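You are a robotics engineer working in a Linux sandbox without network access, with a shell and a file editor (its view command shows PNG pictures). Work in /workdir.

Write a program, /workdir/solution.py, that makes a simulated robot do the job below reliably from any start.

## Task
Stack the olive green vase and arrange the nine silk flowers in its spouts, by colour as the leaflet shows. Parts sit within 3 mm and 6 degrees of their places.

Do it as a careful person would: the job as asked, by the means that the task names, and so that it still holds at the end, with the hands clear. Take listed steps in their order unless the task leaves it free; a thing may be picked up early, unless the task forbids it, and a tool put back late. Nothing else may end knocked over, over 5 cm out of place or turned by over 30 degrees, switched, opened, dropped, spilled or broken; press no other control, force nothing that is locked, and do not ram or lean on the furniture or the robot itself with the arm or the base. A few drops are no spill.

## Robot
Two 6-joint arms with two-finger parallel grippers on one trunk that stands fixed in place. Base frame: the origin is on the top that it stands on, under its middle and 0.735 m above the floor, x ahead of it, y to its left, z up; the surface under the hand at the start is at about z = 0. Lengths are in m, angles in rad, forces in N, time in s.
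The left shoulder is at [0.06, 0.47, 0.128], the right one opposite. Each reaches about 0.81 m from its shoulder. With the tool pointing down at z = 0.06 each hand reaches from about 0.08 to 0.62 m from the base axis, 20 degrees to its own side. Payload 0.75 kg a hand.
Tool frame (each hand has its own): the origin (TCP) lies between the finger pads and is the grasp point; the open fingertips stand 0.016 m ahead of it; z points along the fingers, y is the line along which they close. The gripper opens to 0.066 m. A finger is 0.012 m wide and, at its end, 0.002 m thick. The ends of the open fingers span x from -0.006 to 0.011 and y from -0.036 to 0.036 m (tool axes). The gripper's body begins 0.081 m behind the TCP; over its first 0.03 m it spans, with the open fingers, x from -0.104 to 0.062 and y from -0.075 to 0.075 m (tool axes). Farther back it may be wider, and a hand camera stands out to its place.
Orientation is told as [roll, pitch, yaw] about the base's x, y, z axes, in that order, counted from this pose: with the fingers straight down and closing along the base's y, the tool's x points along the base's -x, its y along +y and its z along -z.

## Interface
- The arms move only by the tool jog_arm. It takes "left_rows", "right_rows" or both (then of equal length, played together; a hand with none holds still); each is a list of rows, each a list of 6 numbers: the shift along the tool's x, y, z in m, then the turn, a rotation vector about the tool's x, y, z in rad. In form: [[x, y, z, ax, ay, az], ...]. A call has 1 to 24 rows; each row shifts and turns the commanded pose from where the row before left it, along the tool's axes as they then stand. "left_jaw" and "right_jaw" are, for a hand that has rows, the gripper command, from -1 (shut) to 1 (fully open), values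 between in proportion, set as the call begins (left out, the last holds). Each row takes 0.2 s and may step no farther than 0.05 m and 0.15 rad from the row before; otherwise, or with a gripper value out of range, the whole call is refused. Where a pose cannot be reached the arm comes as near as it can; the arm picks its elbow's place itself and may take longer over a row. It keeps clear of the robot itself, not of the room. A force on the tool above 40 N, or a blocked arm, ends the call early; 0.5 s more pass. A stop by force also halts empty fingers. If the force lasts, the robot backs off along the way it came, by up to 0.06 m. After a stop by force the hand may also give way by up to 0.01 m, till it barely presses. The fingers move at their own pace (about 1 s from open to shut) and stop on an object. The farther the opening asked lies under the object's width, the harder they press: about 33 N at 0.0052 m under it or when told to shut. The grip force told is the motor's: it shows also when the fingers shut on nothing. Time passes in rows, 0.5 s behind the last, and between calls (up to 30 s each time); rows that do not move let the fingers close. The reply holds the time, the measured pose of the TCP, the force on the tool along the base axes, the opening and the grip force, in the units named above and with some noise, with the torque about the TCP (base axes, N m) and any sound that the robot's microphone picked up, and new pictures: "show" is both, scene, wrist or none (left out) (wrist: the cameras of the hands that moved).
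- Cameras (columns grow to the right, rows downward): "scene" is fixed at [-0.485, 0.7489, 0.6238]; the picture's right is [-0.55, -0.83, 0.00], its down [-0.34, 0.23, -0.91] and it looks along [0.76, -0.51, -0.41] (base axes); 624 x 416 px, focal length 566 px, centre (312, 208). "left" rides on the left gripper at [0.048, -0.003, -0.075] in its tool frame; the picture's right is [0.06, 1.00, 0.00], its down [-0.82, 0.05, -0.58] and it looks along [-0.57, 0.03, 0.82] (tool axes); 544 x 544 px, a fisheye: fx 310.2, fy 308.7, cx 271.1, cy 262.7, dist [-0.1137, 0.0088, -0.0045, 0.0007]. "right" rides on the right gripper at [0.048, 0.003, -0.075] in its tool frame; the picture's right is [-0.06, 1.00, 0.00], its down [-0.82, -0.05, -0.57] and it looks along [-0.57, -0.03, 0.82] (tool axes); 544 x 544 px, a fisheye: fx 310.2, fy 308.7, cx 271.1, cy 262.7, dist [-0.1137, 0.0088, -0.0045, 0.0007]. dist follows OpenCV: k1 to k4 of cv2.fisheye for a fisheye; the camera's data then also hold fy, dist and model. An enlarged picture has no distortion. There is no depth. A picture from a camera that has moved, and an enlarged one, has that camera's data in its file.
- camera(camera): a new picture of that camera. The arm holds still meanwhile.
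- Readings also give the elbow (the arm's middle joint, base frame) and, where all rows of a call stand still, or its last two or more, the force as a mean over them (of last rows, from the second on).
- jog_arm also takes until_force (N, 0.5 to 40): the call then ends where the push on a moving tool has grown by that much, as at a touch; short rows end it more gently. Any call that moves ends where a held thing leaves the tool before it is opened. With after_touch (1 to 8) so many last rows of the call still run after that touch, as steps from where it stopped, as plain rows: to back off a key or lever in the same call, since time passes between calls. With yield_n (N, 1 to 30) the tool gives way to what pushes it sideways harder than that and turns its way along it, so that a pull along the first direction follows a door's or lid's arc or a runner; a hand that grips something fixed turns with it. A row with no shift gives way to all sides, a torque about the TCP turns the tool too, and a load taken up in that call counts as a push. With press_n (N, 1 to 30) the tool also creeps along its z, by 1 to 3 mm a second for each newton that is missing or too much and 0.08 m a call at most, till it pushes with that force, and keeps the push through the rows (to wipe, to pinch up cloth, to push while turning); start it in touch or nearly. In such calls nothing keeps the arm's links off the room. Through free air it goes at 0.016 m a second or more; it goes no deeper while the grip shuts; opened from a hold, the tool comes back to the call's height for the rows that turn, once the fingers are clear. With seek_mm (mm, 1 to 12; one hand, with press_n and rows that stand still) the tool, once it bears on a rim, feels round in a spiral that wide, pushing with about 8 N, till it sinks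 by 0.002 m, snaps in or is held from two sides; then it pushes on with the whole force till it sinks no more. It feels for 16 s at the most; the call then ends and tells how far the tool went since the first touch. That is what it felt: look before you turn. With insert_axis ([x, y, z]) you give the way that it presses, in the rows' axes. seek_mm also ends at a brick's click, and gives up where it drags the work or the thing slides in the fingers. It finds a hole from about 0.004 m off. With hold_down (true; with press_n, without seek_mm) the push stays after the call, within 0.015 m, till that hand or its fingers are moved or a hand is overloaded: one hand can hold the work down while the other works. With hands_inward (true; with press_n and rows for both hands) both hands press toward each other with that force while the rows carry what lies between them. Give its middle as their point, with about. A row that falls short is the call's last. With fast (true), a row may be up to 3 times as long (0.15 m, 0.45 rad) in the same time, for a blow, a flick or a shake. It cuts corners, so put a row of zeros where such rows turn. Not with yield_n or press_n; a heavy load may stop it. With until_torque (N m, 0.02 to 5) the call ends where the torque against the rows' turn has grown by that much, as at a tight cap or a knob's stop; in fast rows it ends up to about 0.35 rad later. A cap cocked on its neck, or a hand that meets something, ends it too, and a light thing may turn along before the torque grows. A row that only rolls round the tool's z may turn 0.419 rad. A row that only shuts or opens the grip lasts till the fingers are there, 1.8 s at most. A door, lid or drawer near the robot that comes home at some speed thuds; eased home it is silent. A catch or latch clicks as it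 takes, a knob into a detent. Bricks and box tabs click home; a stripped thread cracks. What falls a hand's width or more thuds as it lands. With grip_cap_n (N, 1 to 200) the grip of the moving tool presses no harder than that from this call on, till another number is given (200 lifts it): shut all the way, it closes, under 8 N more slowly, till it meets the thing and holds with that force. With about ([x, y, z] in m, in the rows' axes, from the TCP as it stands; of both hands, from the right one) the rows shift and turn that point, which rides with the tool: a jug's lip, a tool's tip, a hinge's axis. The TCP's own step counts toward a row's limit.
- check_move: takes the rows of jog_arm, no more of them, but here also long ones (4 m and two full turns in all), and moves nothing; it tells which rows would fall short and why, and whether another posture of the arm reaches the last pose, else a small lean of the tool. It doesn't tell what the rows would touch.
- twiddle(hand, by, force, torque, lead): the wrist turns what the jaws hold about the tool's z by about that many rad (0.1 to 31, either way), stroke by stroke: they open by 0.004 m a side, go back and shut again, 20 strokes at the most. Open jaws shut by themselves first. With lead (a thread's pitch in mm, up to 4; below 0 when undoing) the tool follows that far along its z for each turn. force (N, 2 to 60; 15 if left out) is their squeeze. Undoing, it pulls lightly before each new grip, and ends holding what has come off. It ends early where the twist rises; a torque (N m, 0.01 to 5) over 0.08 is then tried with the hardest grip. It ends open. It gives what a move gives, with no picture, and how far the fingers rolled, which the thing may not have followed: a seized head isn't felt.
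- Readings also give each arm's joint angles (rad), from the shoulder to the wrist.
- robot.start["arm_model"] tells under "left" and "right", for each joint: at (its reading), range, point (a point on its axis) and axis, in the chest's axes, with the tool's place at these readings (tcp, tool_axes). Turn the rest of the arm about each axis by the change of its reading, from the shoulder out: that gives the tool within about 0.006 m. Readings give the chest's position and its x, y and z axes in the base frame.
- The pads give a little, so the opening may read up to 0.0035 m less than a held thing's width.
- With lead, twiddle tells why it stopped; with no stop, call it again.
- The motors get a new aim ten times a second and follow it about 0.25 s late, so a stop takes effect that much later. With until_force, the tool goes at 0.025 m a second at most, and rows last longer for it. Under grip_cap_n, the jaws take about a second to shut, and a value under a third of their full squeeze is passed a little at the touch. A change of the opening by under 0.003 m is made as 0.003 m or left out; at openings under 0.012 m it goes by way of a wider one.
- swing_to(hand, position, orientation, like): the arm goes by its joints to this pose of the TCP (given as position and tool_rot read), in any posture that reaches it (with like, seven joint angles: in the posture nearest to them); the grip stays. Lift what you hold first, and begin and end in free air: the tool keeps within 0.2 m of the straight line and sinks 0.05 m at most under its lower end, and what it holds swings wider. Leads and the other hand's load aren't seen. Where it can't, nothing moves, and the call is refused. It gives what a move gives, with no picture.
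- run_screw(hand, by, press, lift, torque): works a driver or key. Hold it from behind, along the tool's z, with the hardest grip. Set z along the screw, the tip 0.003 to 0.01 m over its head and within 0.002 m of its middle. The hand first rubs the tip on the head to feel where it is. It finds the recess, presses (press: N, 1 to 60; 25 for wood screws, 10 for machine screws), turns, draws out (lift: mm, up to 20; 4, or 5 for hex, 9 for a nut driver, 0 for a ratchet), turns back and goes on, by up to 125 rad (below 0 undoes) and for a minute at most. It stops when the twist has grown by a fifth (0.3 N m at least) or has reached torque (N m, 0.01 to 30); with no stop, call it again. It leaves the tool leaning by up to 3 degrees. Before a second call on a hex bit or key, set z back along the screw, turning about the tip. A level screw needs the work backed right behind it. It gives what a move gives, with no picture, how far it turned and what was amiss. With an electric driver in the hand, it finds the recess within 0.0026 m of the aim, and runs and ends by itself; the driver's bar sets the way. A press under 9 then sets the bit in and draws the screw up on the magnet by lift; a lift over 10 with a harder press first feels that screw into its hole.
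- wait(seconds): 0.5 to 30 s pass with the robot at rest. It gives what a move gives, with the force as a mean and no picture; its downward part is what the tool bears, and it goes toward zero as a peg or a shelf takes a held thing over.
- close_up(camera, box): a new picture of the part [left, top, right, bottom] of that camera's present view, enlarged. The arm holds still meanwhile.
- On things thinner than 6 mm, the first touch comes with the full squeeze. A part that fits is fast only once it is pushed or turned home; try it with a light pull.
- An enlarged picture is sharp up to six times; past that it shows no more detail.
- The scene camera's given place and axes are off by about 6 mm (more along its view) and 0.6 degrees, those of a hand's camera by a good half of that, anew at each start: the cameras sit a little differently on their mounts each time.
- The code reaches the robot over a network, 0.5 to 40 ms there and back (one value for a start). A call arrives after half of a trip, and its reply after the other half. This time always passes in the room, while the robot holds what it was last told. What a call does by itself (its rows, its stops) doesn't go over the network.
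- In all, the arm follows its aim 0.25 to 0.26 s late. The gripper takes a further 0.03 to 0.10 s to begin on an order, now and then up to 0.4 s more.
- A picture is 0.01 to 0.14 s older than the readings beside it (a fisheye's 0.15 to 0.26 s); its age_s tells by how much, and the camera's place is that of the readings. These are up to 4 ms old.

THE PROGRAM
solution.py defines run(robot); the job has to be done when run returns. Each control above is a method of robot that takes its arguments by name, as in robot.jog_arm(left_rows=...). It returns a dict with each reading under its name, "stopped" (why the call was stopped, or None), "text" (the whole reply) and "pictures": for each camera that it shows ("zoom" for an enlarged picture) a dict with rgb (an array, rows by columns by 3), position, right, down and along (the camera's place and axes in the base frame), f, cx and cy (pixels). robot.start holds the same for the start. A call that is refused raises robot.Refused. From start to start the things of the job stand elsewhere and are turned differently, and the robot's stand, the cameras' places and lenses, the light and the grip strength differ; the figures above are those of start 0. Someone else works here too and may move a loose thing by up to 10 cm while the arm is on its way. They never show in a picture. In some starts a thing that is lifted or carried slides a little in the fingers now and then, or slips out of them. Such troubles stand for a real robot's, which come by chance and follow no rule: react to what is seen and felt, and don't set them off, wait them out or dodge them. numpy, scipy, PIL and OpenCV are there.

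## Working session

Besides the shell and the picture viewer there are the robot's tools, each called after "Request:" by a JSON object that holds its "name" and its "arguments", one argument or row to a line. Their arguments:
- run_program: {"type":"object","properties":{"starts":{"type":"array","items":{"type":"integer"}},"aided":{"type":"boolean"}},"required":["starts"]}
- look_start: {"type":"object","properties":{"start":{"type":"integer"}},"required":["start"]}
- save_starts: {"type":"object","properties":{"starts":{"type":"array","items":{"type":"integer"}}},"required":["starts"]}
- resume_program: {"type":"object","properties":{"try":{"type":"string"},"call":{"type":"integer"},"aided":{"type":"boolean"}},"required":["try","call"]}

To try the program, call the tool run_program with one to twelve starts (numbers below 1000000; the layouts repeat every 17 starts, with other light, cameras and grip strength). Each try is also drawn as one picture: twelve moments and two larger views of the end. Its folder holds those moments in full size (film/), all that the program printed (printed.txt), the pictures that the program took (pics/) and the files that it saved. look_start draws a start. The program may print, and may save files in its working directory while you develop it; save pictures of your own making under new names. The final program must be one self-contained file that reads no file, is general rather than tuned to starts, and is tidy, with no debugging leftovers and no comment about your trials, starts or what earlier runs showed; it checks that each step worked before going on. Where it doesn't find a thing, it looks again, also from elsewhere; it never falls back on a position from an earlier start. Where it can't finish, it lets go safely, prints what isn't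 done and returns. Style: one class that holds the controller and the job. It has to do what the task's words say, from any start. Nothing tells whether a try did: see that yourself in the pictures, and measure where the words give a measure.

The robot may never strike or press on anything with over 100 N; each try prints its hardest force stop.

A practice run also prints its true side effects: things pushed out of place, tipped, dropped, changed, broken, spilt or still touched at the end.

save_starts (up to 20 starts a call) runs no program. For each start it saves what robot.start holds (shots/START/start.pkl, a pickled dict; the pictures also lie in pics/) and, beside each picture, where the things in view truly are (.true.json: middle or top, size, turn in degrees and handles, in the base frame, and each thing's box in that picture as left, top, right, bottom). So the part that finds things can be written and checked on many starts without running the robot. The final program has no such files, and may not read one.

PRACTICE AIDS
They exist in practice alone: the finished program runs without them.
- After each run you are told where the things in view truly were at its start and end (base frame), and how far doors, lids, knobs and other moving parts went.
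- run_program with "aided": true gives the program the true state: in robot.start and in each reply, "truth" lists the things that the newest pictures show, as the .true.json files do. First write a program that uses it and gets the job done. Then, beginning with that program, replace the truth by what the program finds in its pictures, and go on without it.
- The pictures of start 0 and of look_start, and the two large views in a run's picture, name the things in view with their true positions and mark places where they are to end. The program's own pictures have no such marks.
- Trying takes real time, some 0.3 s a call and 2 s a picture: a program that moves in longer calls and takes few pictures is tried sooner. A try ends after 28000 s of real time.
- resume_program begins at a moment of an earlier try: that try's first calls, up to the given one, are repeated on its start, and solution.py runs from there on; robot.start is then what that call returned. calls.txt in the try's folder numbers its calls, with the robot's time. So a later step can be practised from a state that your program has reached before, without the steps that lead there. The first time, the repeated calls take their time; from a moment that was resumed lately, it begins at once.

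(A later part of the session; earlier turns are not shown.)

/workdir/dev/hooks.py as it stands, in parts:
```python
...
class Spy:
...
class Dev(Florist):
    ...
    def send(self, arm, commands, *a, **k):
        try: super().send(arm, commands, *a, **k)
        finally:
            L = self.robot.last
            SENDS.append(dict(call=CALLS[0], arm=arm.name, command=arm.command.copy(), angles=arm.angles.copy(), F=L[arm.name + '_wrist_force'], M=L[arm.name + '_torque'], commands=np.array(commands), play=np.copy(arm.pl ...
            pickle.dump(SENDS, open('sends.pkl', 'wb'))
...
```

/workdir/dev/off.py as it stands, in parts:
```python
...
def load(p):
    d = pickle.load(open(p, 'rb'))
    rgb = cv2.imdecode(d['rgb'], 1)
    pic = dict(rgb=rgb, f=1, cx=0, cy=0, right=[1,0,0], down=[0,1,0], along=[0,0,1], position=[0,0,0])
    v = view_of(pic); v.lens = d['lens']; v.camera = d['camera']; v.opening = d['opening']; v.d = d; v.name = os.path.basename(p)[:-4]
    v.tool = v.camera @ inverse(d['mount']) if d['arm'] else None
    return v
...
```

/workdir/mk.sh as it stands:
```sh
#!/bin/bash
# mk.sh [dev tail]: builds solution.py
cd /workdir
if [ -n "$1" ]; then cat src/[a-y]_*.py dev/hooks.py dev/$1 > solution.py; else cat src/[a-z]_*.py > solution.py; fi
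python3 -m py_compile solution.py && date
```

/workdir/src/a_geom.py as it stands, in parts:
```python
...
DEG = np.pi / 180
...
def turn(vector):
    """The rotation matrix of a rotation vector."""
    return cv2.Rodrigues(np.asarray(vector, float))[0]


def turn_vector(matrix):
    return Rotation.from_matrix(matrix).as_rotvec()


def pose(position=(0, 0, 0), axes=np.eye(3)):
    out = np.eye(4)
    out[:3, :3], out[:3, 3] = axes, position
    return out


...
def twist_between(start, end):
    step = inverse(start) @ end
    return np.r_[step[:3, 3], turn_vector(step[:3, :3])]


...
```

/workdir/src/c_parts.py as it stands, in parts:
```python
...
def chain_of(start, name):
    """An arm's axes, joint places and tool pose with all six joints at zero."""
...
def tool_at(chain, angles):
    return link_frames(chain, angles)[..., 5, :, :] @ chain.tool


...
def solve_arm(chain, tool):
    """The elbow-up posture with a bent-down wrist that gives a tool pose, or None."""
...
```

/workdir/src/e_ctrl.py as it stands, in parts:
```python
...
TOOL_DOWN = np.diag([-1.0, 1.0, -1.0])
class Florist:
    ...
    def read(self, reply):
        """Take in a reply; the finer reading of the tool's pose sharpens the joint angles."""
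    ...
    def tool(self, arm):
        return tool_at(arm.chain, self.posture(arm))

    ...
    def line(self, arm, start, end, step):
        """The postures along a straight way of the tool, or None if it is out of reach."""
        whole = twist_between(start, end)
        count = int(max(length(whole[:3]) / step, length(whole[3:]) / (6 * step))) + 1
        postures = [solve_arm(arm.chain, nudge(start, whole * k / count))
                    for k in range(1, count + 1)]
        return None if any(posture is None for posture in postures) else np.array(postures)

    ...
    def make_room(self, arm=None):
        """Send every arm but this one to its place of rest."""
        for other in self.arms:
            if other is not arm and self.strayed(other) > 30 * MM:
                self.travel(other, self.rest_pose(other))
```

```bash
cd /workdir && cut -c12- runs/013_start3/log.txt | cut -c1-170
```

```text
  move l 19 d168 err [ 2. -0. -2.] dq [ -53. -737.  544.   18. -188. -744.] qerr [ -5. -17.  10.   5.  -7.  -3.] F [2.6, -2.1, 4.1] o66.1
swing [ -0.  31.  -7. -19.  13.  13.] 7.5
swing [ 0. 27. -0. -7.  5.  2.] 8.2
noop [ 0. 25.  3. -7.  4.  2.] [12. -5.  5. -2. 25. 16.] 13.6
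noop [-0. 23.  5. -6.  3.  3.] [12. -4.  5. -2. 25. 17.] 18.9
noop [-0. 21.  6. -6.  3.  1.] [12. -4.  4. -2. 24. 15.] 24.3
y+1 [ 26.   8.  13.  -5. -24.   4.] [11.  3.  6. -1. 23. 14.] 29.6
y+1 [ 53. -13.  28.  -6. -52.   8.] [10. 12.  5.  0. 22. 12.] 35.0
y-1 [ 33. -15.  28.  -7. -34.   6.] [ 9.  9.  2.  2. 19.  9.] 40.3
y-1 [ 4.  1. 17. -2. -4. -5.] [ 9.  0.  0.  2. 15.  6.] 45.7
ysmall+1 [ 0.  2. 10. -7. -2.  9.] [ 6. -1.  0.  2. 14. 12.] 51.0
ysmall+1 [ 0.  3.  8. -5.  0. 14.] [ 5. -1.  1.  0. 12. 18.] 56.4
ysmall-1 [-0.  4.  7. -3. -0.  7.] [ 5. -1.  1.  1. 10. 11.] 61.7
ysmall-1 [-1.  5.  6. -3.  1.  1.] [ 5. -1.  1.  1. 10.  6.] 67.1
swing [-1.  5.  6. -0.  1. -4.] 67.8
[0 0 8 0 0 0] 10 -> [ 0.  5. 11. -5.  1. -4.] 70.4
[ 0  0 16  0  0  0] 10 -> [ 2.  5. 16. -1.  1. -7.] 72.9
[ 0  0 24  0  0  0] 10 -> [  2.   5.  31.  14.  -0. -23.] 75.5
[ 0  0 32  0  0  0] 10 -> [  3.   6.  40.  12.   1. -20.] 78.0
[ 0  0 24  0  0  0] 10 -> [  2.   7.  40.   5.   1. -12.] 80.6
[ 0  0 16  0  0  0] 10 -> [ 2.  6. 32. -7.  2.  2.] 83.1
[0 0 8 0 0 0] 10 -> [ 0.  7. 24. -3.  1. -5.] 85.7
[0 0 0 0 0 0] 10 -> [ -1.   7.  15. -11.   3.   3.] 88.2
[ 0  0 -8  0  0  0] 10 -> [-2.  7.  5. -7.  3.  6.] 90.8
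[  0   0 -16   0   0   0] 10 -> [ -3.   8.  -9. -17.   4.  16.] 93.3
[  0   0 -24   0   0   0] 10 -> [ -3.   7. -16. -12.   4.  11.] 95.9
[ 0  0 -8  0  0  0] 10 -> [  2.   8. -11. -11.  -7.   5.] 98.5
[0 0 0 0 0 0] 10 -> [ 2.  7.  0. -7. -5.  4.] 101.0
[ 0 20  0  0  0  0] 10 -> [  3.  17.   4. -12.  -6.  12.] 103.6
[ 0 40  0  0  0  0] 10 -> [  1.  35.   5. -10.  -5.   6.] 106.1
[ 0 20  0  0  0  0] 10 -> [  0.  35.   4. -10.  -4.   9.] 108.7
[0 0 0 0 0 0] 10 -> [ 0. 29.  3. -5. -4. -0.] 111.2
[  0 -20   0   0   0   0] 10 -> [  0.   7.   2. -16.  -3.  10.] 113.8
[  0 -40   0   0   0   0] 10 -> [  1. -11.   1.  -9.  -4.   5.] 116.3
[  0 -20   0   0   0   0] 10 -> [ -1. -12.   2. -13.  -3.  13.] 118.9
[0 0 0 0 0 0] 10 -> [ -1.  -1.   2. -12.  -1.   9.] 121.4
swing [-0. -0.  2. -7. -2.  1.] 122.2
[  0   0   0   0   0 100] 3 -> [-0. -1.  3. -5. -2. 93.] 123.3
[0 0 0 0 0 0] 3 -> [-1. -0.  4. -3. -2.  6.] 124.5
[  0   0   0   0   0 100] 3 -> [ -3.  -0.   3.  -8.  -1. 101.] 125.7
[0 0 0 0 0 0] 3 -> [ 1.  1.  3. -5. -1.  7.] 126.8
[  0   0   0   0   0 100] 3 -> [ 1.  2.  4. -7. -1. 96.] 127.9
[0 0 0 0 0 0] 3 -> [ 0.  2.  4. -4. -1.  8.] 129.1
[100   0   0   0   0   0] 3 -> [98.  5.  3. -7. -3.  4.] 130.2
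[0 0 0 0 0 0] 3 -> [ 6.  5.  4. -9. -0.  6.] 131.4
[100   0   0   0   0   0] 3 -> [98.  5.  4. -6. -1.  2.] 132.5
[0 0 0 0 0 0] 3 -> [ 0.  4.  7.  2.  5. -7.] 133.7
[100   0   0   0   0   0] 3 -> [ 96.   6.   7.   0.   0. -12.] 134.8
[0 0 0 0 0 0] 3 -> [  3.   5.   8.   2.   1. -10.] 136.0
```

```bash
cd /workdir && cat > dev/t3.py <<'EOF'
def run(robot):
    f = Dev(Spy(robot))
    f.make_room(f.arms[1])
    arm = f.arms[1]
    Q = np.array([43, -20, 115, 95, 42, -92]) * DEG
    T = tool_at(arm.chain, Q)
    like = np.zeros(7); like[arm.chain.real] = Q
    r = f.robot.swing_to(hand=arm.name, position=T[:3, 3].tolist(), orientation=Rotation.from_matrix(T[:3, :3] @ TOOL_DOWN).as_euler('xyz').tolist(), like=like.tolist())
    f.read(r); arm.command = Q.copy(); arm.aim = T
    D = []
    def go(d, rows=1):
        f.send(arm, list(np.linspace(arm.command, Q + np.array(d) * 1e-3, rows + 1)[1:]))
        D.append((np.array(d), (arm.angles - Q) * 1e3, (np.array(f.robot.last['right_joint angles'])[arm.chain.real] - Q) * 1e3, twist_between(arm.aim, f.tool(arm)) * 1e3))
    for k in range(40): go([0, 0, 2 * k, 0, 0, 0])
    for k in range(40): go([0, 0, 78 - 2 * k, 0, 0, 0])
    for k in range(30): go([2 * k, 2 * k, 2 * k, 2 * k, 2 * k, 2 * k])
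    for k in range(30): go([58 + 8 * k] * 6)
    pickle.dump(D, open('D.pkl', 'wb'))
EOF
./mk.sh t3.py
```

```text
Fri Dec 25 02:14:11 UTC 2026
```

Request:
{"name": "run_program", "arguments": {
  "starts": [3]
}}

```text
start 3: the program ran to its end; ended at 114 s after 142 calls; force stops 0; side effects: none; picture: runs/014_start3/film.png
truly, at the start (base frame, m): vase tier middle [0.186, 0.137, 0.057], turned -78.0 degrees; vase neck middle [0.254, -0.206, 0.047], turned -78.0 degrees; silk marigold middle [0.344, 0.309, 0.067], turned -78.0 degrees; silk marigold middle [0.362, -0.229, 0.067], turned -78.0 degrees; silk marigold middle [0.292, -0.336, 0.067], turned -78.0 degrees; silk marigold middle [0.281, 0.198, 0.067], turned -78.0 degrees; silk daisy middle [0.458, -0.301, 0.067], turned -78.0 degrees; silk daisy middle [0.158, 0.269, 0.067], turned -78.0 degrees; silk daisy middle [0.251, 0.289, 0.067], turned -78.0 degrees; silk daisy middle [0.458, -0.205, 0.067], turned -78.0 degrees; silk marigold middle [0.373, 0.218, 0.067], turned -78.0 degrees; spouted vase middle [0.252, -0.028, 0.059], turned -78.0 degrees; flower kit board middle [0.335, -0.01, 0.02], turned -78.0 degrees; leaflet middle [0.566, 0.431, 0.133], turned -84.0 degrees
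truly, at the end (base frame, m): vase tier middle [0.186, 0.137, 0.057], turned -78.0 degrees; vase neck middle [0.254, -0.206, 0.047], turned -78.0 degrees; silk marigold middle [0.344, 0.309, 0.067], turned -78.0 degrees; silk marigold middle [0.362, -0.229, 0.067], turned -78.0 degrees; silk marigold middle [0.281, 0.198, 0.067], turned -78.0 degrees; silk daisy middle [0.458, -0.301, 0.067], turned -78.0 degrees; silk daisy middle [0.158, 0.269, 0.067], turned -78.0 degrees; silk daisy middle [0.251, 0.289, 0.067], turned -78.0 degrees; silk daisy middle [0.458, -0.205, 0.067], turned -78.0 degrees; silk marigold middle [0.373, 0.218, 0.067], turned -78.0 degrees; spouted vase middle [0.252, -0.028, 0.059], turned -78.0 degrees; flower kit board middle [0.335, -0.01, 0.02], turned -78.0 degrees; leaflet middle [0.566, 0.431, 0.133], turned -84.0 degrees
```

```bash
cd /workdir && cat dev/plot.py | head -20; cat > /tmp/a.py <<'EOF'
import pickle,numpy as np,cv2
D=pickle.load(open('runs/014_start3/D.pkl','rb'))
c,a,r,t=[np.array([d[k] for d in D]) for k in range(4)]
print('raw-refined rms',(a-r).std(0))
im=np.full((660,1180,3),255,np.uint8)
for j in range(6):
    y0=55+j*110
    for g in (-20,-10,0,10,20): cv2.line(im,(40,y0-int(g*2.4)),(1170,y0-int(g*2.4)),(150,150,150) if g==0 else (225,225,225),1)
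    e=(a-c)[:,j]-(20 if j==1 else 0)
    cv2.polylines(im,[np.c_[40+8*np.arange(len(e)),y0-2.4*e].astype(np.int32)],False,(200,0,0),1,cv2.LINE_AA); cv2.putText(im,'j%d'%j,(2,y0),0,.5,(0,0,0))
for k in (40,80,110): cv2.line(im,(40+8*k,0),(40+8*k,660),(0,0,255),1)
cv2.imwrite('/tmp/m.png',im)
EOF
python3 /tmp/a.py
```

```text
import numpy as np, cv2
COL=[(200,0,0),(0,140,0),(0,0,220),(160,0,160),(0,140,160),(0,0,0),(120,120,120)]
def panel(series,title='',w=560,h=230,xy=False):
    im=np.full((h,w,3),255,np.uint8)
    S=[(np.asarray(s[0]),np.asarray(s[1])) if xy else (np.arange(len(s)),np.asarray(s)) for s in series]
    x0=min(s[0].min() for s in S);x1=max(s[0].max() for s in S);y0=min(s[1].min() for s in S);y1=max(s[1].max() for s in S)
    if y1==y0:y1+=1
    f=lambda x,y:np.c_[40+(x-x0)/(x1-x0)*(w-50),h-15-(y-y0)/(y1-y0)*(h-35)].astype(np.int32)
    if y0<0<y1: cv2.polylines(im,[f(np.array([x0,x1]),np.zeros(2))],False,(200,200,200))
    for k,(x,y) in enumerate(S):
        P=f(x,y);cv2.polylines(im,[P],False,COL[k%7],1,cv2.LINE_AA)
        for p in P: cv2.circle(im,tuple(map(int,p)),1,COL[k%7],-1)
    for t,p in [(title,(60,12)),('%.3g'%y1,(0,25)),('%.3g'%y0,(0,h-15)),('%.3g'%x0,(40,h-2)),('%.3g'%x1,(w-40,h-2))]: cv2.putText(im,t,p,0,0.4,(0,0,0),1,cv2.LINE_AA)
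    return im
def grid(ps,cols,out='/tmp/m.png'):
    while len(ps)%cols: ps.append(np.full_like(ps[0],255))
    cv2.imwrite(out,np.vstack([np.hstack(ps[i:i+cols]) for i in range(0,len(ps),cols)]))
raw-refined rms [0.60031158 0.56263544 0.54420547 0.35031964 0.61941216 0.39522237]
```

View /tmp/m.png

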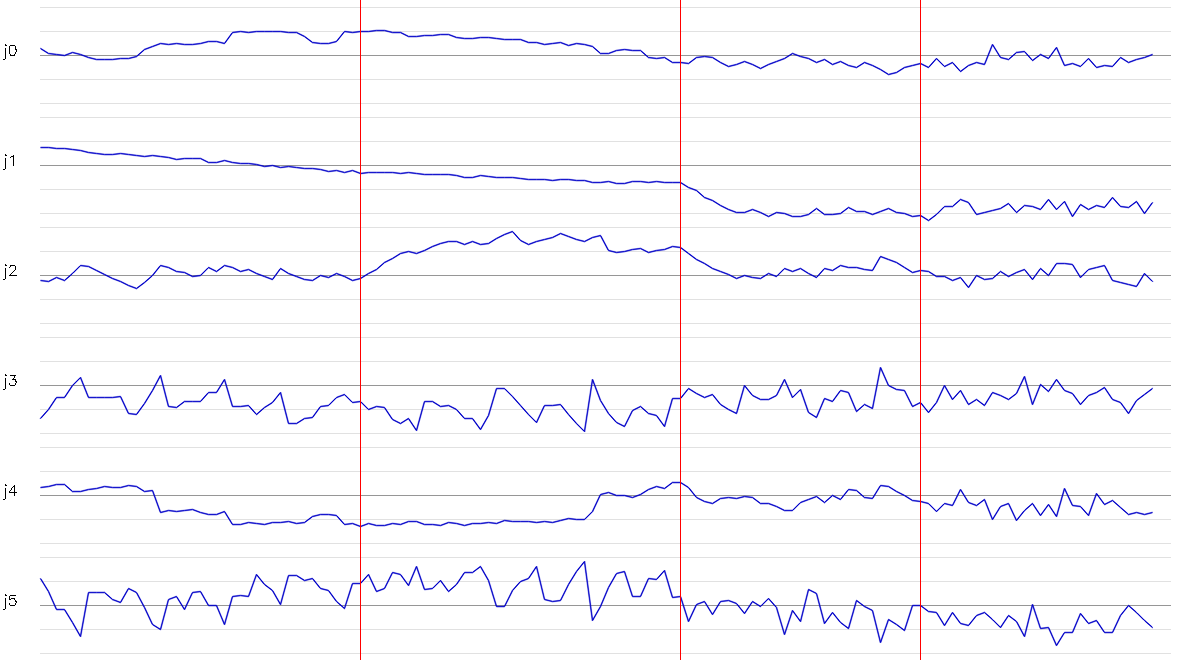

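```bash
cd /workdir && cat > /tmp/a.py <<'EOF'
exec(open('/workdir/dev/off.py').read())
np.set_printoptions(precision=2)
D=pickle.load(open('runs/014_start3/D.pkl','rb'))
c,a,r,t=[np.array([d[k] for d in D])*1e-3 for k in range(4)]
start=pickle.load(open('/workdir/shots/3/start.pkl','rb')); ch=chain_of(start,'right')
Q = np.array([43, -20, 115, 95, 42, -92]) * DEG
def test(name,fn):
    p=np.array([solve_arm(ch,fn(tool_at(ch,Q+x)))-Q-x for x in c])
    print(name,[round(np.corrcoef(np.diff(p[:,j]),np.diff((a-c)[:,j]))[0,1],2) for j in range(6)],'sd',p.std(0)*1e3)
for g in (0.01,0.005,0.02,DEG,DEG/2):
    test('rpy %.4f'%g,lambda T:pose(T[:3,3],Rotation.from_euler('xyz',np.round(Rotation.from_matrix(T[:3,:3]@TOOL_DOWN).as_euler('xyz')/g)*g).as_matrix()@TOOL_DOWN))
test('quat',lambda T:pose(T[:3,3],Rotation.from_quat(np.round(Rotation.from_matrix(T[:3,:3]).as_quat(),2)).as_matrix()))
test('rotvec',lambda T:pose(T[:3,3],turn(np.round(turn_vector(T[:3,:3]),2))))
test('pos',lambda T:pose(np.round(T[:3,3],3),T[:3,:3]))
print((a-c).std(0)*1e3)
print(np.round((a-c)[:40,[2,3,5]].T*1e3).astype(int))
EOF
python3 /tmp/a.py
```

```text
rpy 0.0100 [np.float64(-0.08), np.float64(-0.16), np.float64(-0.1), np.float64(0.1), np.float64(-0.13), np.float64(0.19)] sd [1.92 1.64 1.37 2.17 5.3  4.27]
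rpy 0.0050 [np.float64(-0.01), np.float64(-0.13), np.float64(0.14), np.float64(-0.19), np.float64(-0.03), np.float64(-0.13)] sd [1.23 1.06 0.78 1.04 3.42 2.09]
rpy 0.0200 [np.float64(0.04), np.float64(0.04), np.float64(0.09), np.float64(0.19), np.float64(-0.02), np.float64(-0.04)] sd [3.58 3.05 2.55 4.07 9.86 7.72]
rpy 0.0175 [np.float64(0.05), np.float64(-0.05), np.float64(-0.07), np.float64(-0.03), np.float64(0.08), np.float64(-0.05)] sd [ 4.48  3.8   2.8   3.49 12.42  7.43]
rpy 0.0087 [np.float64(-0.09), np.float64(-0.16), np.float64(-0.01), np.float64(0.02), np.float64(-0.09), np.float64(0.03)] sd [2.3  1.9  1.49 1.85 6.31 3.77]
quat [np.float64(0.13), np.float64(0.14), np.float64(0.07), np.float64(0.03), np.float64(0.2), np.float64(0.15)] sd [ 2.97  2.52  4.02 11.99  8.11 11.91]
rotvec [np.float64(-0.12), np.float64(-0.02), np.float64(-0.28), np.float64(-0.23), np.float64(-0.07), np.float64(-0.25)] sd [1.16 1.01 1.68 5.39 3.27 5.6 ]
pos [np.float64(-0.03), np.float64(-0.12), np.float64(-0.13), np.float64(0.09), np.float64(-0.06), np.float64(0.16)] sd [1.04 1.14 1.03 1.12 1.01 1.49]
[5.01 9.02 5.94 5.12 5.58 7.88]
[[ -2  -3  -1  -2   1   4   3   2   0  -1  -3  -4  -6  -3   0   4   3   2   1   0   0   3   1   4   3   2   2   1  -1  -2   3   1  -1  -2  -2   0  -1   0  -1  -2]
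 [-14 -10  -5  -5   0   3  -5  -5  -5  -5  -5 -12 -12  -8  -2   4  -9  -9  -7  -7  -7  -3  -3   2  -9  -9  -9 -12  -9  -7  -3 -16 -16 -14 -14  -9  -9  -5  -4  -7]
 [ 11   6  -2  -2  -7 -13   5   5   5   2   1   7   5  -1  -8 -10   2   3  -2   5   5   0   0  -8   4   4   4  13   8   6   0  12  12  10  11   7   6   2  -1   9]]
```

```bash
cd /workdir && cat > /tmp/a.py <<'EOF'
exec(open('/workdir/dev/off.py').read())
np.set_printoptions(precision=2,linewidth=250)
D=pickle.load(open('runs/014_start3/D.pkl','rb'))
c,a,r,t=[np.array([d[k] for d in D])*1e-3 for k in range(4)]
start=pickle.load(open('/workdir/shots/3/start.pkl','rb')); ch=chain_of(start,'right')
Q = np.array([43, -20, 115, 95, 42, -92]) * DEG
e=np.round((a-c)*1e3).astype(int)
print('up  j5',e[:40,5]); print('dn  j5',e[40:80,5][::-1]); print('up  j3',e[:40,3]); print('dn  j3',e[40:80,3][::-1])
print('up  j0',e[:40,0]); print('dn  j0',e[40:80,0][::-1]); print('up  j4',e[:40,4]); print('dn  j4',e[40:80,4][::-1])
T=tool_at(ch,Q+c)
print('pos x',(T[:40,0,3]*1e3).round(1)[::4]);print('pos y',(T[:40,1,3]*1e3).round(1)[::4]);print('pos z',(T[:40,2,3]*1e3).round(1)[::4])
print(Rotation.from_matrix(T[[0,39],:3,:3]@TOOL_DOWN).as_euler('xyz')*100)
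def test(name,fn):
    p=np.array([solve_arm(ch,fn(x))-Q-y for x,y in zip(T,c)])
    print(name,np.array([np.corrcoef(np.diff(p[:,j]),np.diff((a-c)[:,j]))[0,1] for j in range(6)]),'sd',p.std(0)*1e3)
test('mat',lambda T:pose(T[:3,3],Rotation.from_matrix(np.round(T[:3,:3],2)).as_matrix()))
for g in (.002,.003,.004,.005): test('pos%g'%g,lambda T:pose(np.round(T[:3,3]/g)*g,T[:3,:3]))
EOF
python3 /tmp/a.py
```

```text
up  j5 [ 11   6  -2  -2  -7 -13   5   5   5   2   1   7   5  -1  -8 -10   2   3  -2   5   5   0   0  -8   4   4   4  13   8   6   0  12  12  10  11   7   6   2  -1   9]
dn  j5 [ 3 14 11 11  3  4 14 13  7 -1 -6 18 14  9  2  2  2 16 11 10  6 -1 -1 10 16 14 13  8  6 10  7  6 16  8 13 14  7  5 13  9]
up  j3 [-14 -10  -5  -5   0   3  -5  -5  -5  -5  -5 -12 -12  -8  -2   4  -9  -9  -7  -7  -7  -3  -3   2  -9  -9  -9 -12  -9  -7  -3 -16 -16 -14 -14  -9  -9  -5  -4  -7]
dn  j3 [ -6 -17 -13 -12  -9 -11 -17 -16 -12  -7   2 -19 -16 -12  -8  -9  -9 -16 -12  -9  -5  -1  -2 -13 -19 -14 -14 -10  -9  -9  -7  -7 -19 -14 -16 -14  -9  -9 -10  -7]
up  j0 [ 3  1  0  0  1  0 -1 -2 -2 -2 -1 -2 -1  2  3  5  5  5  4  4  5  6  6  5  9 10  9 10 10 10 10  9 10  8  5  5  5  6 10 10]
dn  j0 [-3 -1 -1 -1  2  2  2  2  1  1  4  4  5  4  5  5  4  5  5  7  7  6  7  7  7  7  7  7  9  9  8  8  8  8  9 10 10 10 10 10]
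up  j4 [  3   3   4   4   1   2   2   3   3   3   3   4   4   1   2  -7  -6  -7  -6  -6  -7  -8  -8  -7 -12 -12 -11 -12 -12 -12 -11 -11 -12 -12  -9  -8  -8  -9 -12 -12]
dn  j4 [  5   3   4   2   0  -1   0   0   1   0  -7 -10 -10 -10 -10 -12 -11 -11 -11 -11 -11 -11 -12 -12 -12 -12 -13 -12 -12 -13 -12 -12 -11 -11 -12 -12 -13 -13 -12 -13]
pos x [262.7 262.5 262.3 262.1 261.9 261.6 261.3 261.  260.7 260.4]
pos y [ -99.2  -99.4  -99.5  -99.7 -100.  -100.2 -100.5 -100.7 -101.  -101.3]
pos z [402.8 399.3 395.7 392.1 388.5 385.  381.4 377.8 374.3 370.7]
[[ 150.47 -148.16   -2.48]
 [ 114.32 -141.59   33.42]]
mat [-0.22 -0.01 -0.25 -0.23 -0.17 -0.15] sd [1.08 0.95 1.51 4.79 3.04 5.2 ]
pos0.002 [ 0.1   0.09  0.18 -0.05  0.1  -0.07] sd [1.8  2.19 2.52 2.22 1.72 2.93]
pos0.003 [ 0.05 -0.09  0.01 -0.    0.03 -0.07] sd [3.92 2.8  3.08 3.56 3.74 4.48]
pos0.004 [ 0.01 -0.16 -0.11  0.04 -0.01  0.01] sd [4.9  3.93 4.33 4.42 4.79 5.8 ]
pos0.005 [ 0.05 -0.   -0.03 -0.02  0.19  0.01] sd [4.91 4.71 5.96 5.55 4.7  7.28]
```

```bash
cd /workdir && ls && ls src dev runs && wc -l src/*.py dev/*.py
```

```text
__pycache__
dev
mk.sh
mont.py
pics
runs
shots
solution.py
src
start0
dev:
base.py
dims.py
e1.py
e2.py
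e3.py
e4.py
hooks.py
off.py
plot.py
t1.py
t2.py
t3.py

runs:
002_start1
003_start1
004_start1
005_start1
006_start1
006_start2
007_start1
008_start1
008_start6
009_start3
009_start6
010_start3
011_start3
012_start3
013_start3
014_start3

src:
a_geom.py
b_shape.py
c_parts.py
d_vision.py
e_ctrl.py
f_see.py
g_plan.py
h_job.py
   75 src/a_geom.py
   80 src/b_shape.py
  186 src/c_parts.py
  311 src/d_vision.py
  255 src/e_ctrl.py
  195 src/f_see.py
   87 src/g_plan.py
   94 src/h_job.py
   80 dev/base.py
   72 dev/dims.py
   26 dev/e1.py
   21 dev/e2.py
   34 dev/e3.py
   18 dev/e4.py
   94 dev/hooks.py
   21 dev/off.py
   17 dev/plot.py
    9 dev/t1.py
   24 dev/t2.py
   18 dev/t3.py
 1717 total
```

```bash
cd /workdir && cat src/a_geom.py src/b_shape.py src/c_parts.py
```

```text
from types import SimpleNamespace as Record

import cv2
import numpy as np
from scipy.optimize import least_squares, linear_sum_assignment
from scipy.spatial.transform import Rotation

MM = 1e-3
DEG = np.pi / 180
UP = np.array([0.0, 0.0, 1.0])


# ---------------------------------------------------------------- rigid motions

def unit(v):
    v = np.asarray(v, float)
    return v / (np.linalg.norm(v, axis=-1, keepdims=True) + 1e-15)


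def length(v):
    return np.linalg.norm(v, axis=-1)


def turn(vector):
    """The rotation matrix of a rotation vector."""
    return cv2.Rodrigues(np.asarray(vector, float))[0]


def turn_vector(matrix):
    return Rotation.from_matrix(matrix).as_rotvec()


def pose(position=(0, 0, 0), axes=np.eye(3)):
    out = np.eye(4)
    out[:3, :3], out[:3, 3] = axes, position
    return out


def inverse(frame):
    return pose(-frame[:3, :3].T @ frame[:3, 3], frame[:3, :3].T)


def carry(frame, points):
    """Points given in a frame, told in that frame's parent."""
    return np.asarray(points, float) @ frame[:3, :3].T + frame[:3, 3]


def axes_along(z, x_hint):
    z = unit(z)
    x = unit(np.asarray(x_hint, float) - z * np.dot(x_hint, z))
    return np.stack([x, np.cross(z, x), z], axis=1)


def nudge(frame, twist):
    """A frame shifted and turned along its own axes."""
    return frame @ pose(twist[:3], turn(twist[3:]))


def twist_between(start, end):
    step = inverse(start) @ end
    return np.r_[step[:3, 3], turn_vector(step[:3, :3])]


def shifted(frame, shift):
    return pose(frame[:3, 3] + shift, frame[:3, :3])


def lifted(frame, distance):
    """A frame moved along its own z."""
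    return frame @ pose(UP * distance)


def spun(frame, degrees):
    """A frame turned about its own z."""
    return frame @ pose(axes=turn(UP * degrees * DEG))


# ---------------------------------------------------------------- shapes of the parts

def lathe(profile, sides=20):
    """The rings of a round convex body from (height, radius) pairs in mm."""
    angle = np.arange(sides) * 2 * np.pi / sides
    return np.array([np.c_[r * np.cos(angle), r * np.sin(angle), np.full(sides, z)]
                     for z, r in profile]) * MM


def block(half, low, high, round_by=0.0):
    """The rings of a square block with rounded edges, in mm."""
    signs = np.array([[1, 1], [-1, 1], [-1, -1], [1, -1]], float)
    if not round_by:
        return np.array([np.c_[signs * half, np.full(4, z)] for z in (low, high)]) * MM
    angle = (np.arange(4)[:, None] * 90 + np.array([0, 30, 60, 90])).ravel() * DEG
    corners = np.repeat(signs, 4, axis=0) * (half - round_by)
    rings = []
    for lift in np.array([-80, -55, -28, -0.01, 0.01, 28, 55, 80]) * DEG:
        z = (high - round_by if lift > 0 else low + round_by) + round_by * np.sin(lift)
        reach = round_by * np.cos(lift) * np.c_[np.cos(angle), np.sin(angle)]
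        rings.append(np.c_[corners + reach, np.full(16, z)])
    return np.array(rings) * MM


def shape(pieces):
    """A shape from (rings, kind) pieces, each of them convex.

    Kinds: 'green' and 'plain' bodies show outlines and creases, 'smooth' green ones only
    outlines along their length, 'open' ones go on past their first ring, 'mute' ones only
    hide what is behind them; 'mouth' and 'hole' are outlines drawn on a face, green or dark
    inside.
    """
    points, edges, faces, normals, offsets, firsts, kinds, balls = [], [], [], [], [], [], [], []
    point_count = face_count = 0
    for rings, kind in pieces:
        m, n = rings.shape[:2]
        after = np.roll(rings, -1, axis=1)
        walls = np.cross(after[1:] - rings[:-1], rings[1:] - after[:-1]).reshape(-1, 3)
        caps = [np.cross(rings[k], after[k]).sum(0) * sign for k, sign in ((0, -1), (-1, 1))]
        facing = unit(np.vstack([walls, caps]))
        corners = rings.reshape(-1, 3)
        i, j = np.divmod(np.arange(m * n), n)
        below = np.where(i == 0, len(walls), (i - 1) * n + j)
        above = np.where(i == m - 1, len(walls) + 1, i * n + j)
        around = np.c_[i * n + j, i * n + (j + 1) % n, below, above]
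        along = np.c_[i * n + j, (i + 1) * n + j, i * n + (j - 1) % n, i * n + j][:-n]
        chosen = {'mute': around[:0], 'smooth': along, 'mouth': around[-n:],
                  'hole': around[-n:], 'open': np.vstack([around[n:], along])}.get(kind, np.vstack([around, along]))
        points.append(corners)
        edges.append(chosen[:, :2] + point_count)
        faces.append(chosen[:, 2:] + face_count)
        kinds += [kind] * len(chosen)
        normals.append(facing)
        offsets.append((facing @ corners.T).max(1))
        firsts.append(face_count)
        balls.append(np.r_[corners.mean(0), length(corners - corners.mean(0)).max()])
        point_count, face_count = point_count + len(corners), face_count + len(facing)
    return Record(points=np.vstack(points), edges=np.vstack(edges), faces=np.vstack(faces),
                  kinds=np.array(kinds), normals=np.vstack(normals), offsets=np.hstack(offsets),
                  firsts=np.r_[firsts, face_count], balls=np.array(balls))


def crosses(body, eye, ends):
    """For each end, whether the straight way to it from the eye passes through the body."""
    hit = np.zeros(len(ends), bool)
    way = ends - eye
    span = (way * way).sum(1) + 1e-12
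    for k, ball in enumerate(body.balls):
        nearest = np.clip(way @ (ball[:3] - eye) / span, 0, 1)
        near = np.flatnonzero(~hit & (length(eye + nearest[:, None] * way - ball[:3]) < ball[3]))
        if len(near):
            part = slice(body.firsts[k], body.firsts[k + 1])
            rate = way[near] @ body.normals[part].T
            at = (body.offsets[part] - body.normals[part] @ eye) / np.where(rate == 0, 1e-15, rate)
            enter = np.where(rate < 0, at, 0).max(1)
            leave = np.where(rate >= 0, at, 1).min(1)
            hit[near] = np.maximum(enter, 0) < np.minimum(leave, 1)
    return hit


def spout_frames(reach, height, lean):
    """The four mouths of a part, with z pointing out of each; mm and degrees."""
    outs = [turn(UP * (45 + 90 * k) * DEG)[:, 0] for k in range(4)]
    return [pose((out * reach + UP * height) * MM,
                 axes_along(out * np.sin(lean * DEG) + UP * np.cos(lean * DEG), out))
            for out in outs]


def spout(mouth, size):
    pieces = [([(-size, 8.0), (-10, 6.7)], 'smooth'), ([(-10, 6.7), (-1.2, 8.7)], 'smooth'),
              ([(-1.2, 9.3), (-0.1, 9.3)], 'mute'), ([(-0.1, 7.35), (0, 7.35)], 'mouth')]
    return [(carry(mouth, lathe(profile)), kind) for profile, kind in pieces]


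def placed(frame, pieces):
    return [(carry(frame, rings), kind) for rings, kind in pieces]


def beads(start, end, radius, count):
    """A row of balls (x, y, z, radius) that stands in for a thing when clearance is checked."""
    return np.c_[np.linspace(start, end, count), np.full(count, radius)] * MM


def spout_beads(mouths):
    return np.vstack([beads(m[:3, 3] / MM - 2 * m[:3, 2], m[:3, 3] / MM - 42 * m[:3, 2], 10, 5)
                      for m in mouths])


def part(pieces, balls, holder=None, **facts):
    """A kind of thing; 'standing' is its shape as it is laid out, in its holder if it has one."""
    return Record(pieces=pieces, shape=shape(pieces), balls=np.vstack(balls), holder=holder,
                  standing=shape(pieces + (holder.pieces if holder else [])), **facts)


def balls_at(frame, kind):
    return np.c_[carry(frame, kind.balls[:, :3]), kind.balls[:, 3]]


def grasp_pose(height, lean):
    """The tool's pose in a part's frame, the pads on its axis and the camera on its foot's side."""
    axes = axes_along([np.sin(lean * DEG), 0, -np.cos(lean * DEG)], -UP)
    return pose(UP * height * MM - axes @ PAD, axes)


def fingers(opening, whole=False):
    """Both fingers in the tool's frame: their ends, or the whole of them."""
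    root = (-56, -26.6, 22.7, 7.2, 36.8) if whole else (-20, -13.8, 16.05, 3.57, 18.5)
    pieces = []
    for side in (1, -1):
        rings = np.array([[[x1, y1, z], [x0, y1, z], [x0, y0, z], [x1, y0, z]]
                          for z, x0, x1, y0, y1 in (root, (16, -1.0, 9.4, -0.09, 0.2))]) * MM
        rings[..., 1] = side * (rings[..., 1] + opening / 2)
        pieces.append((rings[:, ::side], 'open'))
    return shape(pieces)


def hand_beads(opening):
    """Balls that cover the fingers, the rail, both camera brackets and the wrist."""
    half = opening / MM / 2
    rows = [beads((0, -62, -92), (0, 62, -92), 27, 6), beads((54, 0, -88), (54, 0, -88), 20, 1),
            beads((-90, 0, -112), (-50, 0, -122), 29, 2), beads((0, 0, -125), (0, 0, -205), 38, 3)]
    for side in (1, -1):
        for z, x0, x1, y, radius, count in ((12, 3.5, 3.5, 1.5, 5.5, 1), (3, -1, 7, 4, 5.5, 2),
                                            (-8, -4, 8, 7, 7, 2), (-22, -7, 9, 11, 10, 2),
                                            (-40, -13, 14, 15, 14, 2), (-60, -14, 16, 17, 17, 2)):
            rows.append(beads((x0, side * (half + y), z), (x1, side * (half + y), z), radius, count))
    return np.vstack(rows)


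BOARD_TOP = 10 * MM
HEAD_HEIGHT = 105 * MM
PAD = np.array([3.5, 0, 8]) * MM    # the middle between the fingers' ends, in the tool's frame
BASE_MOUTHS = spout_frames(79.3, 93.3, 35.6)
TIER_MOUTHS = spout_frames(44.8, 91.2, 24.4)
NECK_MOUTH = pose(UP * 74 * MM)
BASE_SOCKET = pose(UP * 70.9 * MM)
TIER_SOCKET = pose(UP * 71.65 * MM)

FLOWER_HOLDER = part([(block(13, 0, 30), 'plain')], [beads((0, 0, 8), (0, 0, 19), 18, 2)])
NECK_HOLDER = part([(block(18.6, 0, 15), 'plain')], [beads((0, 0, 0), (0, 0, 0), 26, 1)])
BASE = part([(block(53.4, 0, 13.4, 2.5), 'green'), (block(45.6, 12.8, 55.3, 7.5), 'green'),
             (block(46.1, 24.5, 26.3, 0.85), 'plain'), (block(25.6, 53, 70.9), 'green'),
             (block(17.3, 70.9, 70.95), 'hole')] + sum((spout(m, 55) for m in BASE_MOUTHS), []),
            [beads((x, -33, z), (x, 33, z), 25, 3) for x in (-33, 0, 33) for z in (10, 38)]
            + [beads((0, 0, 45), (0, 0, 45), 36, 1), spout_beads(BASE_MOUTHS)],
            name='vase base', middle=50 * MM, width=70 * MM)
TIER = part([(block(17, 0, 15), 'green'), (block(25.3, 13.7, 52.1, 3.4), 'green'),
             (block(26.15, 22.25, 24.05, 0.85), 'plain'),
             (lathe([(50, 15.45), (71.65, 15.45)], 28), 'green'),
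             (lathe([(71.65, 10.4), (71.7, 10.4)], 28), 'hole')]
            + sum((spout(m, 50) for m in TIER_MOUTHS), []),
            [beads((x, -12, z), (x, 12, z), 18, 2) for x in (-12, 12) for z in (17, 40)]
            + [beads((0, 0, 60), (0, 0, 60), 18, 1), spout_beads(TIER_MOUTHS)],
            name='vase tier', middle=50 * MM, width=35 * MM, depth=13.7 * MM,
            grasps=[grasp_pose(63, lean) for lean in (6, 10)], spins=range(0, 360, 90),
            thickness=31 * MM, opening=42 * MM, approach=55 * MM, lift=30 * MM)
NECK = part([(lathe([(14.2, 16.27), (27.4, 16.27), (38.1, 8.0)], 28), 'green'),
             (lathe([(0, 10), (14.5, 10)], 28), 'green')] + spout(NECK_MOUTH, 42),
            [beads((0, 0, 10), (0, 0, 23), 17, 2), spout_beads([NECK_MOUTH])], NECK_HOLDER,
            name='vase neck', middle=35 * MM, width=18 * MM, depth=14.2 * MM,
            grasps=[grasp_pose(52, lean) for lean in (50, 62)], spins=range(0, 360, 15),
            thickness=14 * MM, opening=40 * MM, approach=45 * MM, lift=35 * MM)
FLOWER = part([(lathe([(0, 2.0), (1, 2.75)]), 'green'), (lathe([(1, 2.75), (71, 2.75)]), 'smooth'),
               (lathe([(71, 2.75), (78, 5.85)]), 'smooth'),
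               (lathe([(78, 5.9), (92, 15), (104, 22), (113, 17)], 12), 'mute')],
              [beads((0, 0, 3), (0, 0, 78), 5, 9), beads((0, 0, 103), (0, 0, 103), 23, 1)],
              FLOWER_HOLDER, name='flower', middle=60 * MM, width=13 * MM, depth=35 * MM,
              grasps=[grasp_pose(62, lean) for lean in (58, 70)], spins=range(0, 360, 10),
              thickness=5.5 * MM, opening=28 * MM, approach=45 * MM, lift=48 * MM)
STAND = np.vstack([beads((0, 0, 25), (0, 0, 25), 62, 1), beads((0, 0, 80), (-200, 0, 600), 45, 12)])


# ---------------------------------------------------------------- arm kinematics

def chain_of(start, name):
    """An arm's axes, joint places and tool pose with all six joints at zero."""
    model = start['arm_model'][name]
    real = [k for k, (low, high) in enumerate(model['range']) if high > low]
    chest = pose(start['chest position'], np.array(start['chest axes']).T)
    tool = pose(model['tcp'], Rotation.from_matrix(np.array(model['tool_axes']).T).as_matrix())
    chain = Record(real=real, limits=np.array(model['range'])[real], tool=chest @ tool,
                   axes=unit(np.array(model['axis'])[real] @ chest[:3, :3].T),
                   points=carry(chest, np.array(model['point'])[real]))
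    links = link_frames(chain, -np.array(model['at'])[real])
    chain.axes = np.einsum('kij,kj->ki', links[:, :3, :3], chain.axes)
    chain.points = np.array([carry(link, point) for link, point in zip(links, chain.points)])
    chain.tool = links[5] @ chain.tool
    return chain


def link_frames(chain, angles):
    """How each link is moved from its zero place; angles may be a stack of postures."""
    angles = np.asarray(angles, float)
    out = np.zeros(angles.shape + (4, 4))
    spin = Rotation.from_rotvec((angles[..., None] * chain.axes).reshape(-1, 3)).as_matrix()
    out[..., :3, :3] = spin.reshape(angles.shape + (3, 3))
    out[..., :3, 3] = chain.points - np.einsum('...kij,kj->...ki', out[..., :3, :3], chain.points)
    out[..., 3, 3] = 1
    for k in range(1, 6):
        out[..., k, :, :] = out[..., k - 1, :, :] @ out[..., k, :, :]
    return out


def tool_at(chain, angles):
    return link_frames(chain, angles)[..., 5, :, :] @ chain.tool


def jacobian(chain, angles, point):
    """Rates of a point that rides with the tool, and of the tool's turn, in base axes."""
    links = link_frames(chain, angles)
    axes = np.einsum('kij,kj->ki', links[:, :3, :3], chain.axes)
    places = np.einsum('kij,kj->ki', links[:, :3, :3], chain.points) + links[:, :3, 3]
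    return np.vstack([np.cross(axes, point - places).T, axes.T])


def angle_about(axis, start, end):
    start, end = start - axis * (axis @ start), end - axis * (axis @ end)
    return np.arctan2(axis @ np.cross(start, end), start @ end)


def wrapped(angle):
    return (angle + np.pi) % (2 * np.pi) - np.pi


def solve_arm(chain, tool):
    """The elbow-up posture with a bent-down wrist that gives a tool pose, or None."""
    shoulder, elbow, wrist = chain.points[[1, 2, 4]]
    axes = chain.axes
    move = tool @ inverse(chain.tool)
    target = carry(move, wrist) - shoulder
    upper, fore = elbow - shoulder, wrist - elbow
    cosine = (target @ target - upper @ upper - fore @ fore) / (2 * length(upper) * length(fore))
    if abs(cosine) > 1:
        return None
    bent = wrapped(np.arccos(cosine) - angle_about(axes[2], upper, fore))
    swing = angle_about(axes[0], np.cross(axes[1], UP), target)
    lean = angle_about(axes[1], upper + turn(axes[2] * bent) @ fore,
                       turn(-axes[0] * swing) @ target)
    rest = (turn(axes[0] * swing) @ turn(axes[1] * lean) @ turn(axes[2] * bent)).T @ move[:3, :3]
    last = rest @ axes[5]
    roll = angle_about(axes[3], np.cross(axes[4], axes[3]), last)
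    pitch = angle_about(axes[4], axes[5], turn(-axes[3] * roll) @ last)
    rest = (turn(axes[3] * roll) @ turn(axes[4] * pitch)).T @ rest
    return np.array([swing, lean, bent, roll, pitch, angle_about(axes[5], axes[4], rest @ axes[4])])
```

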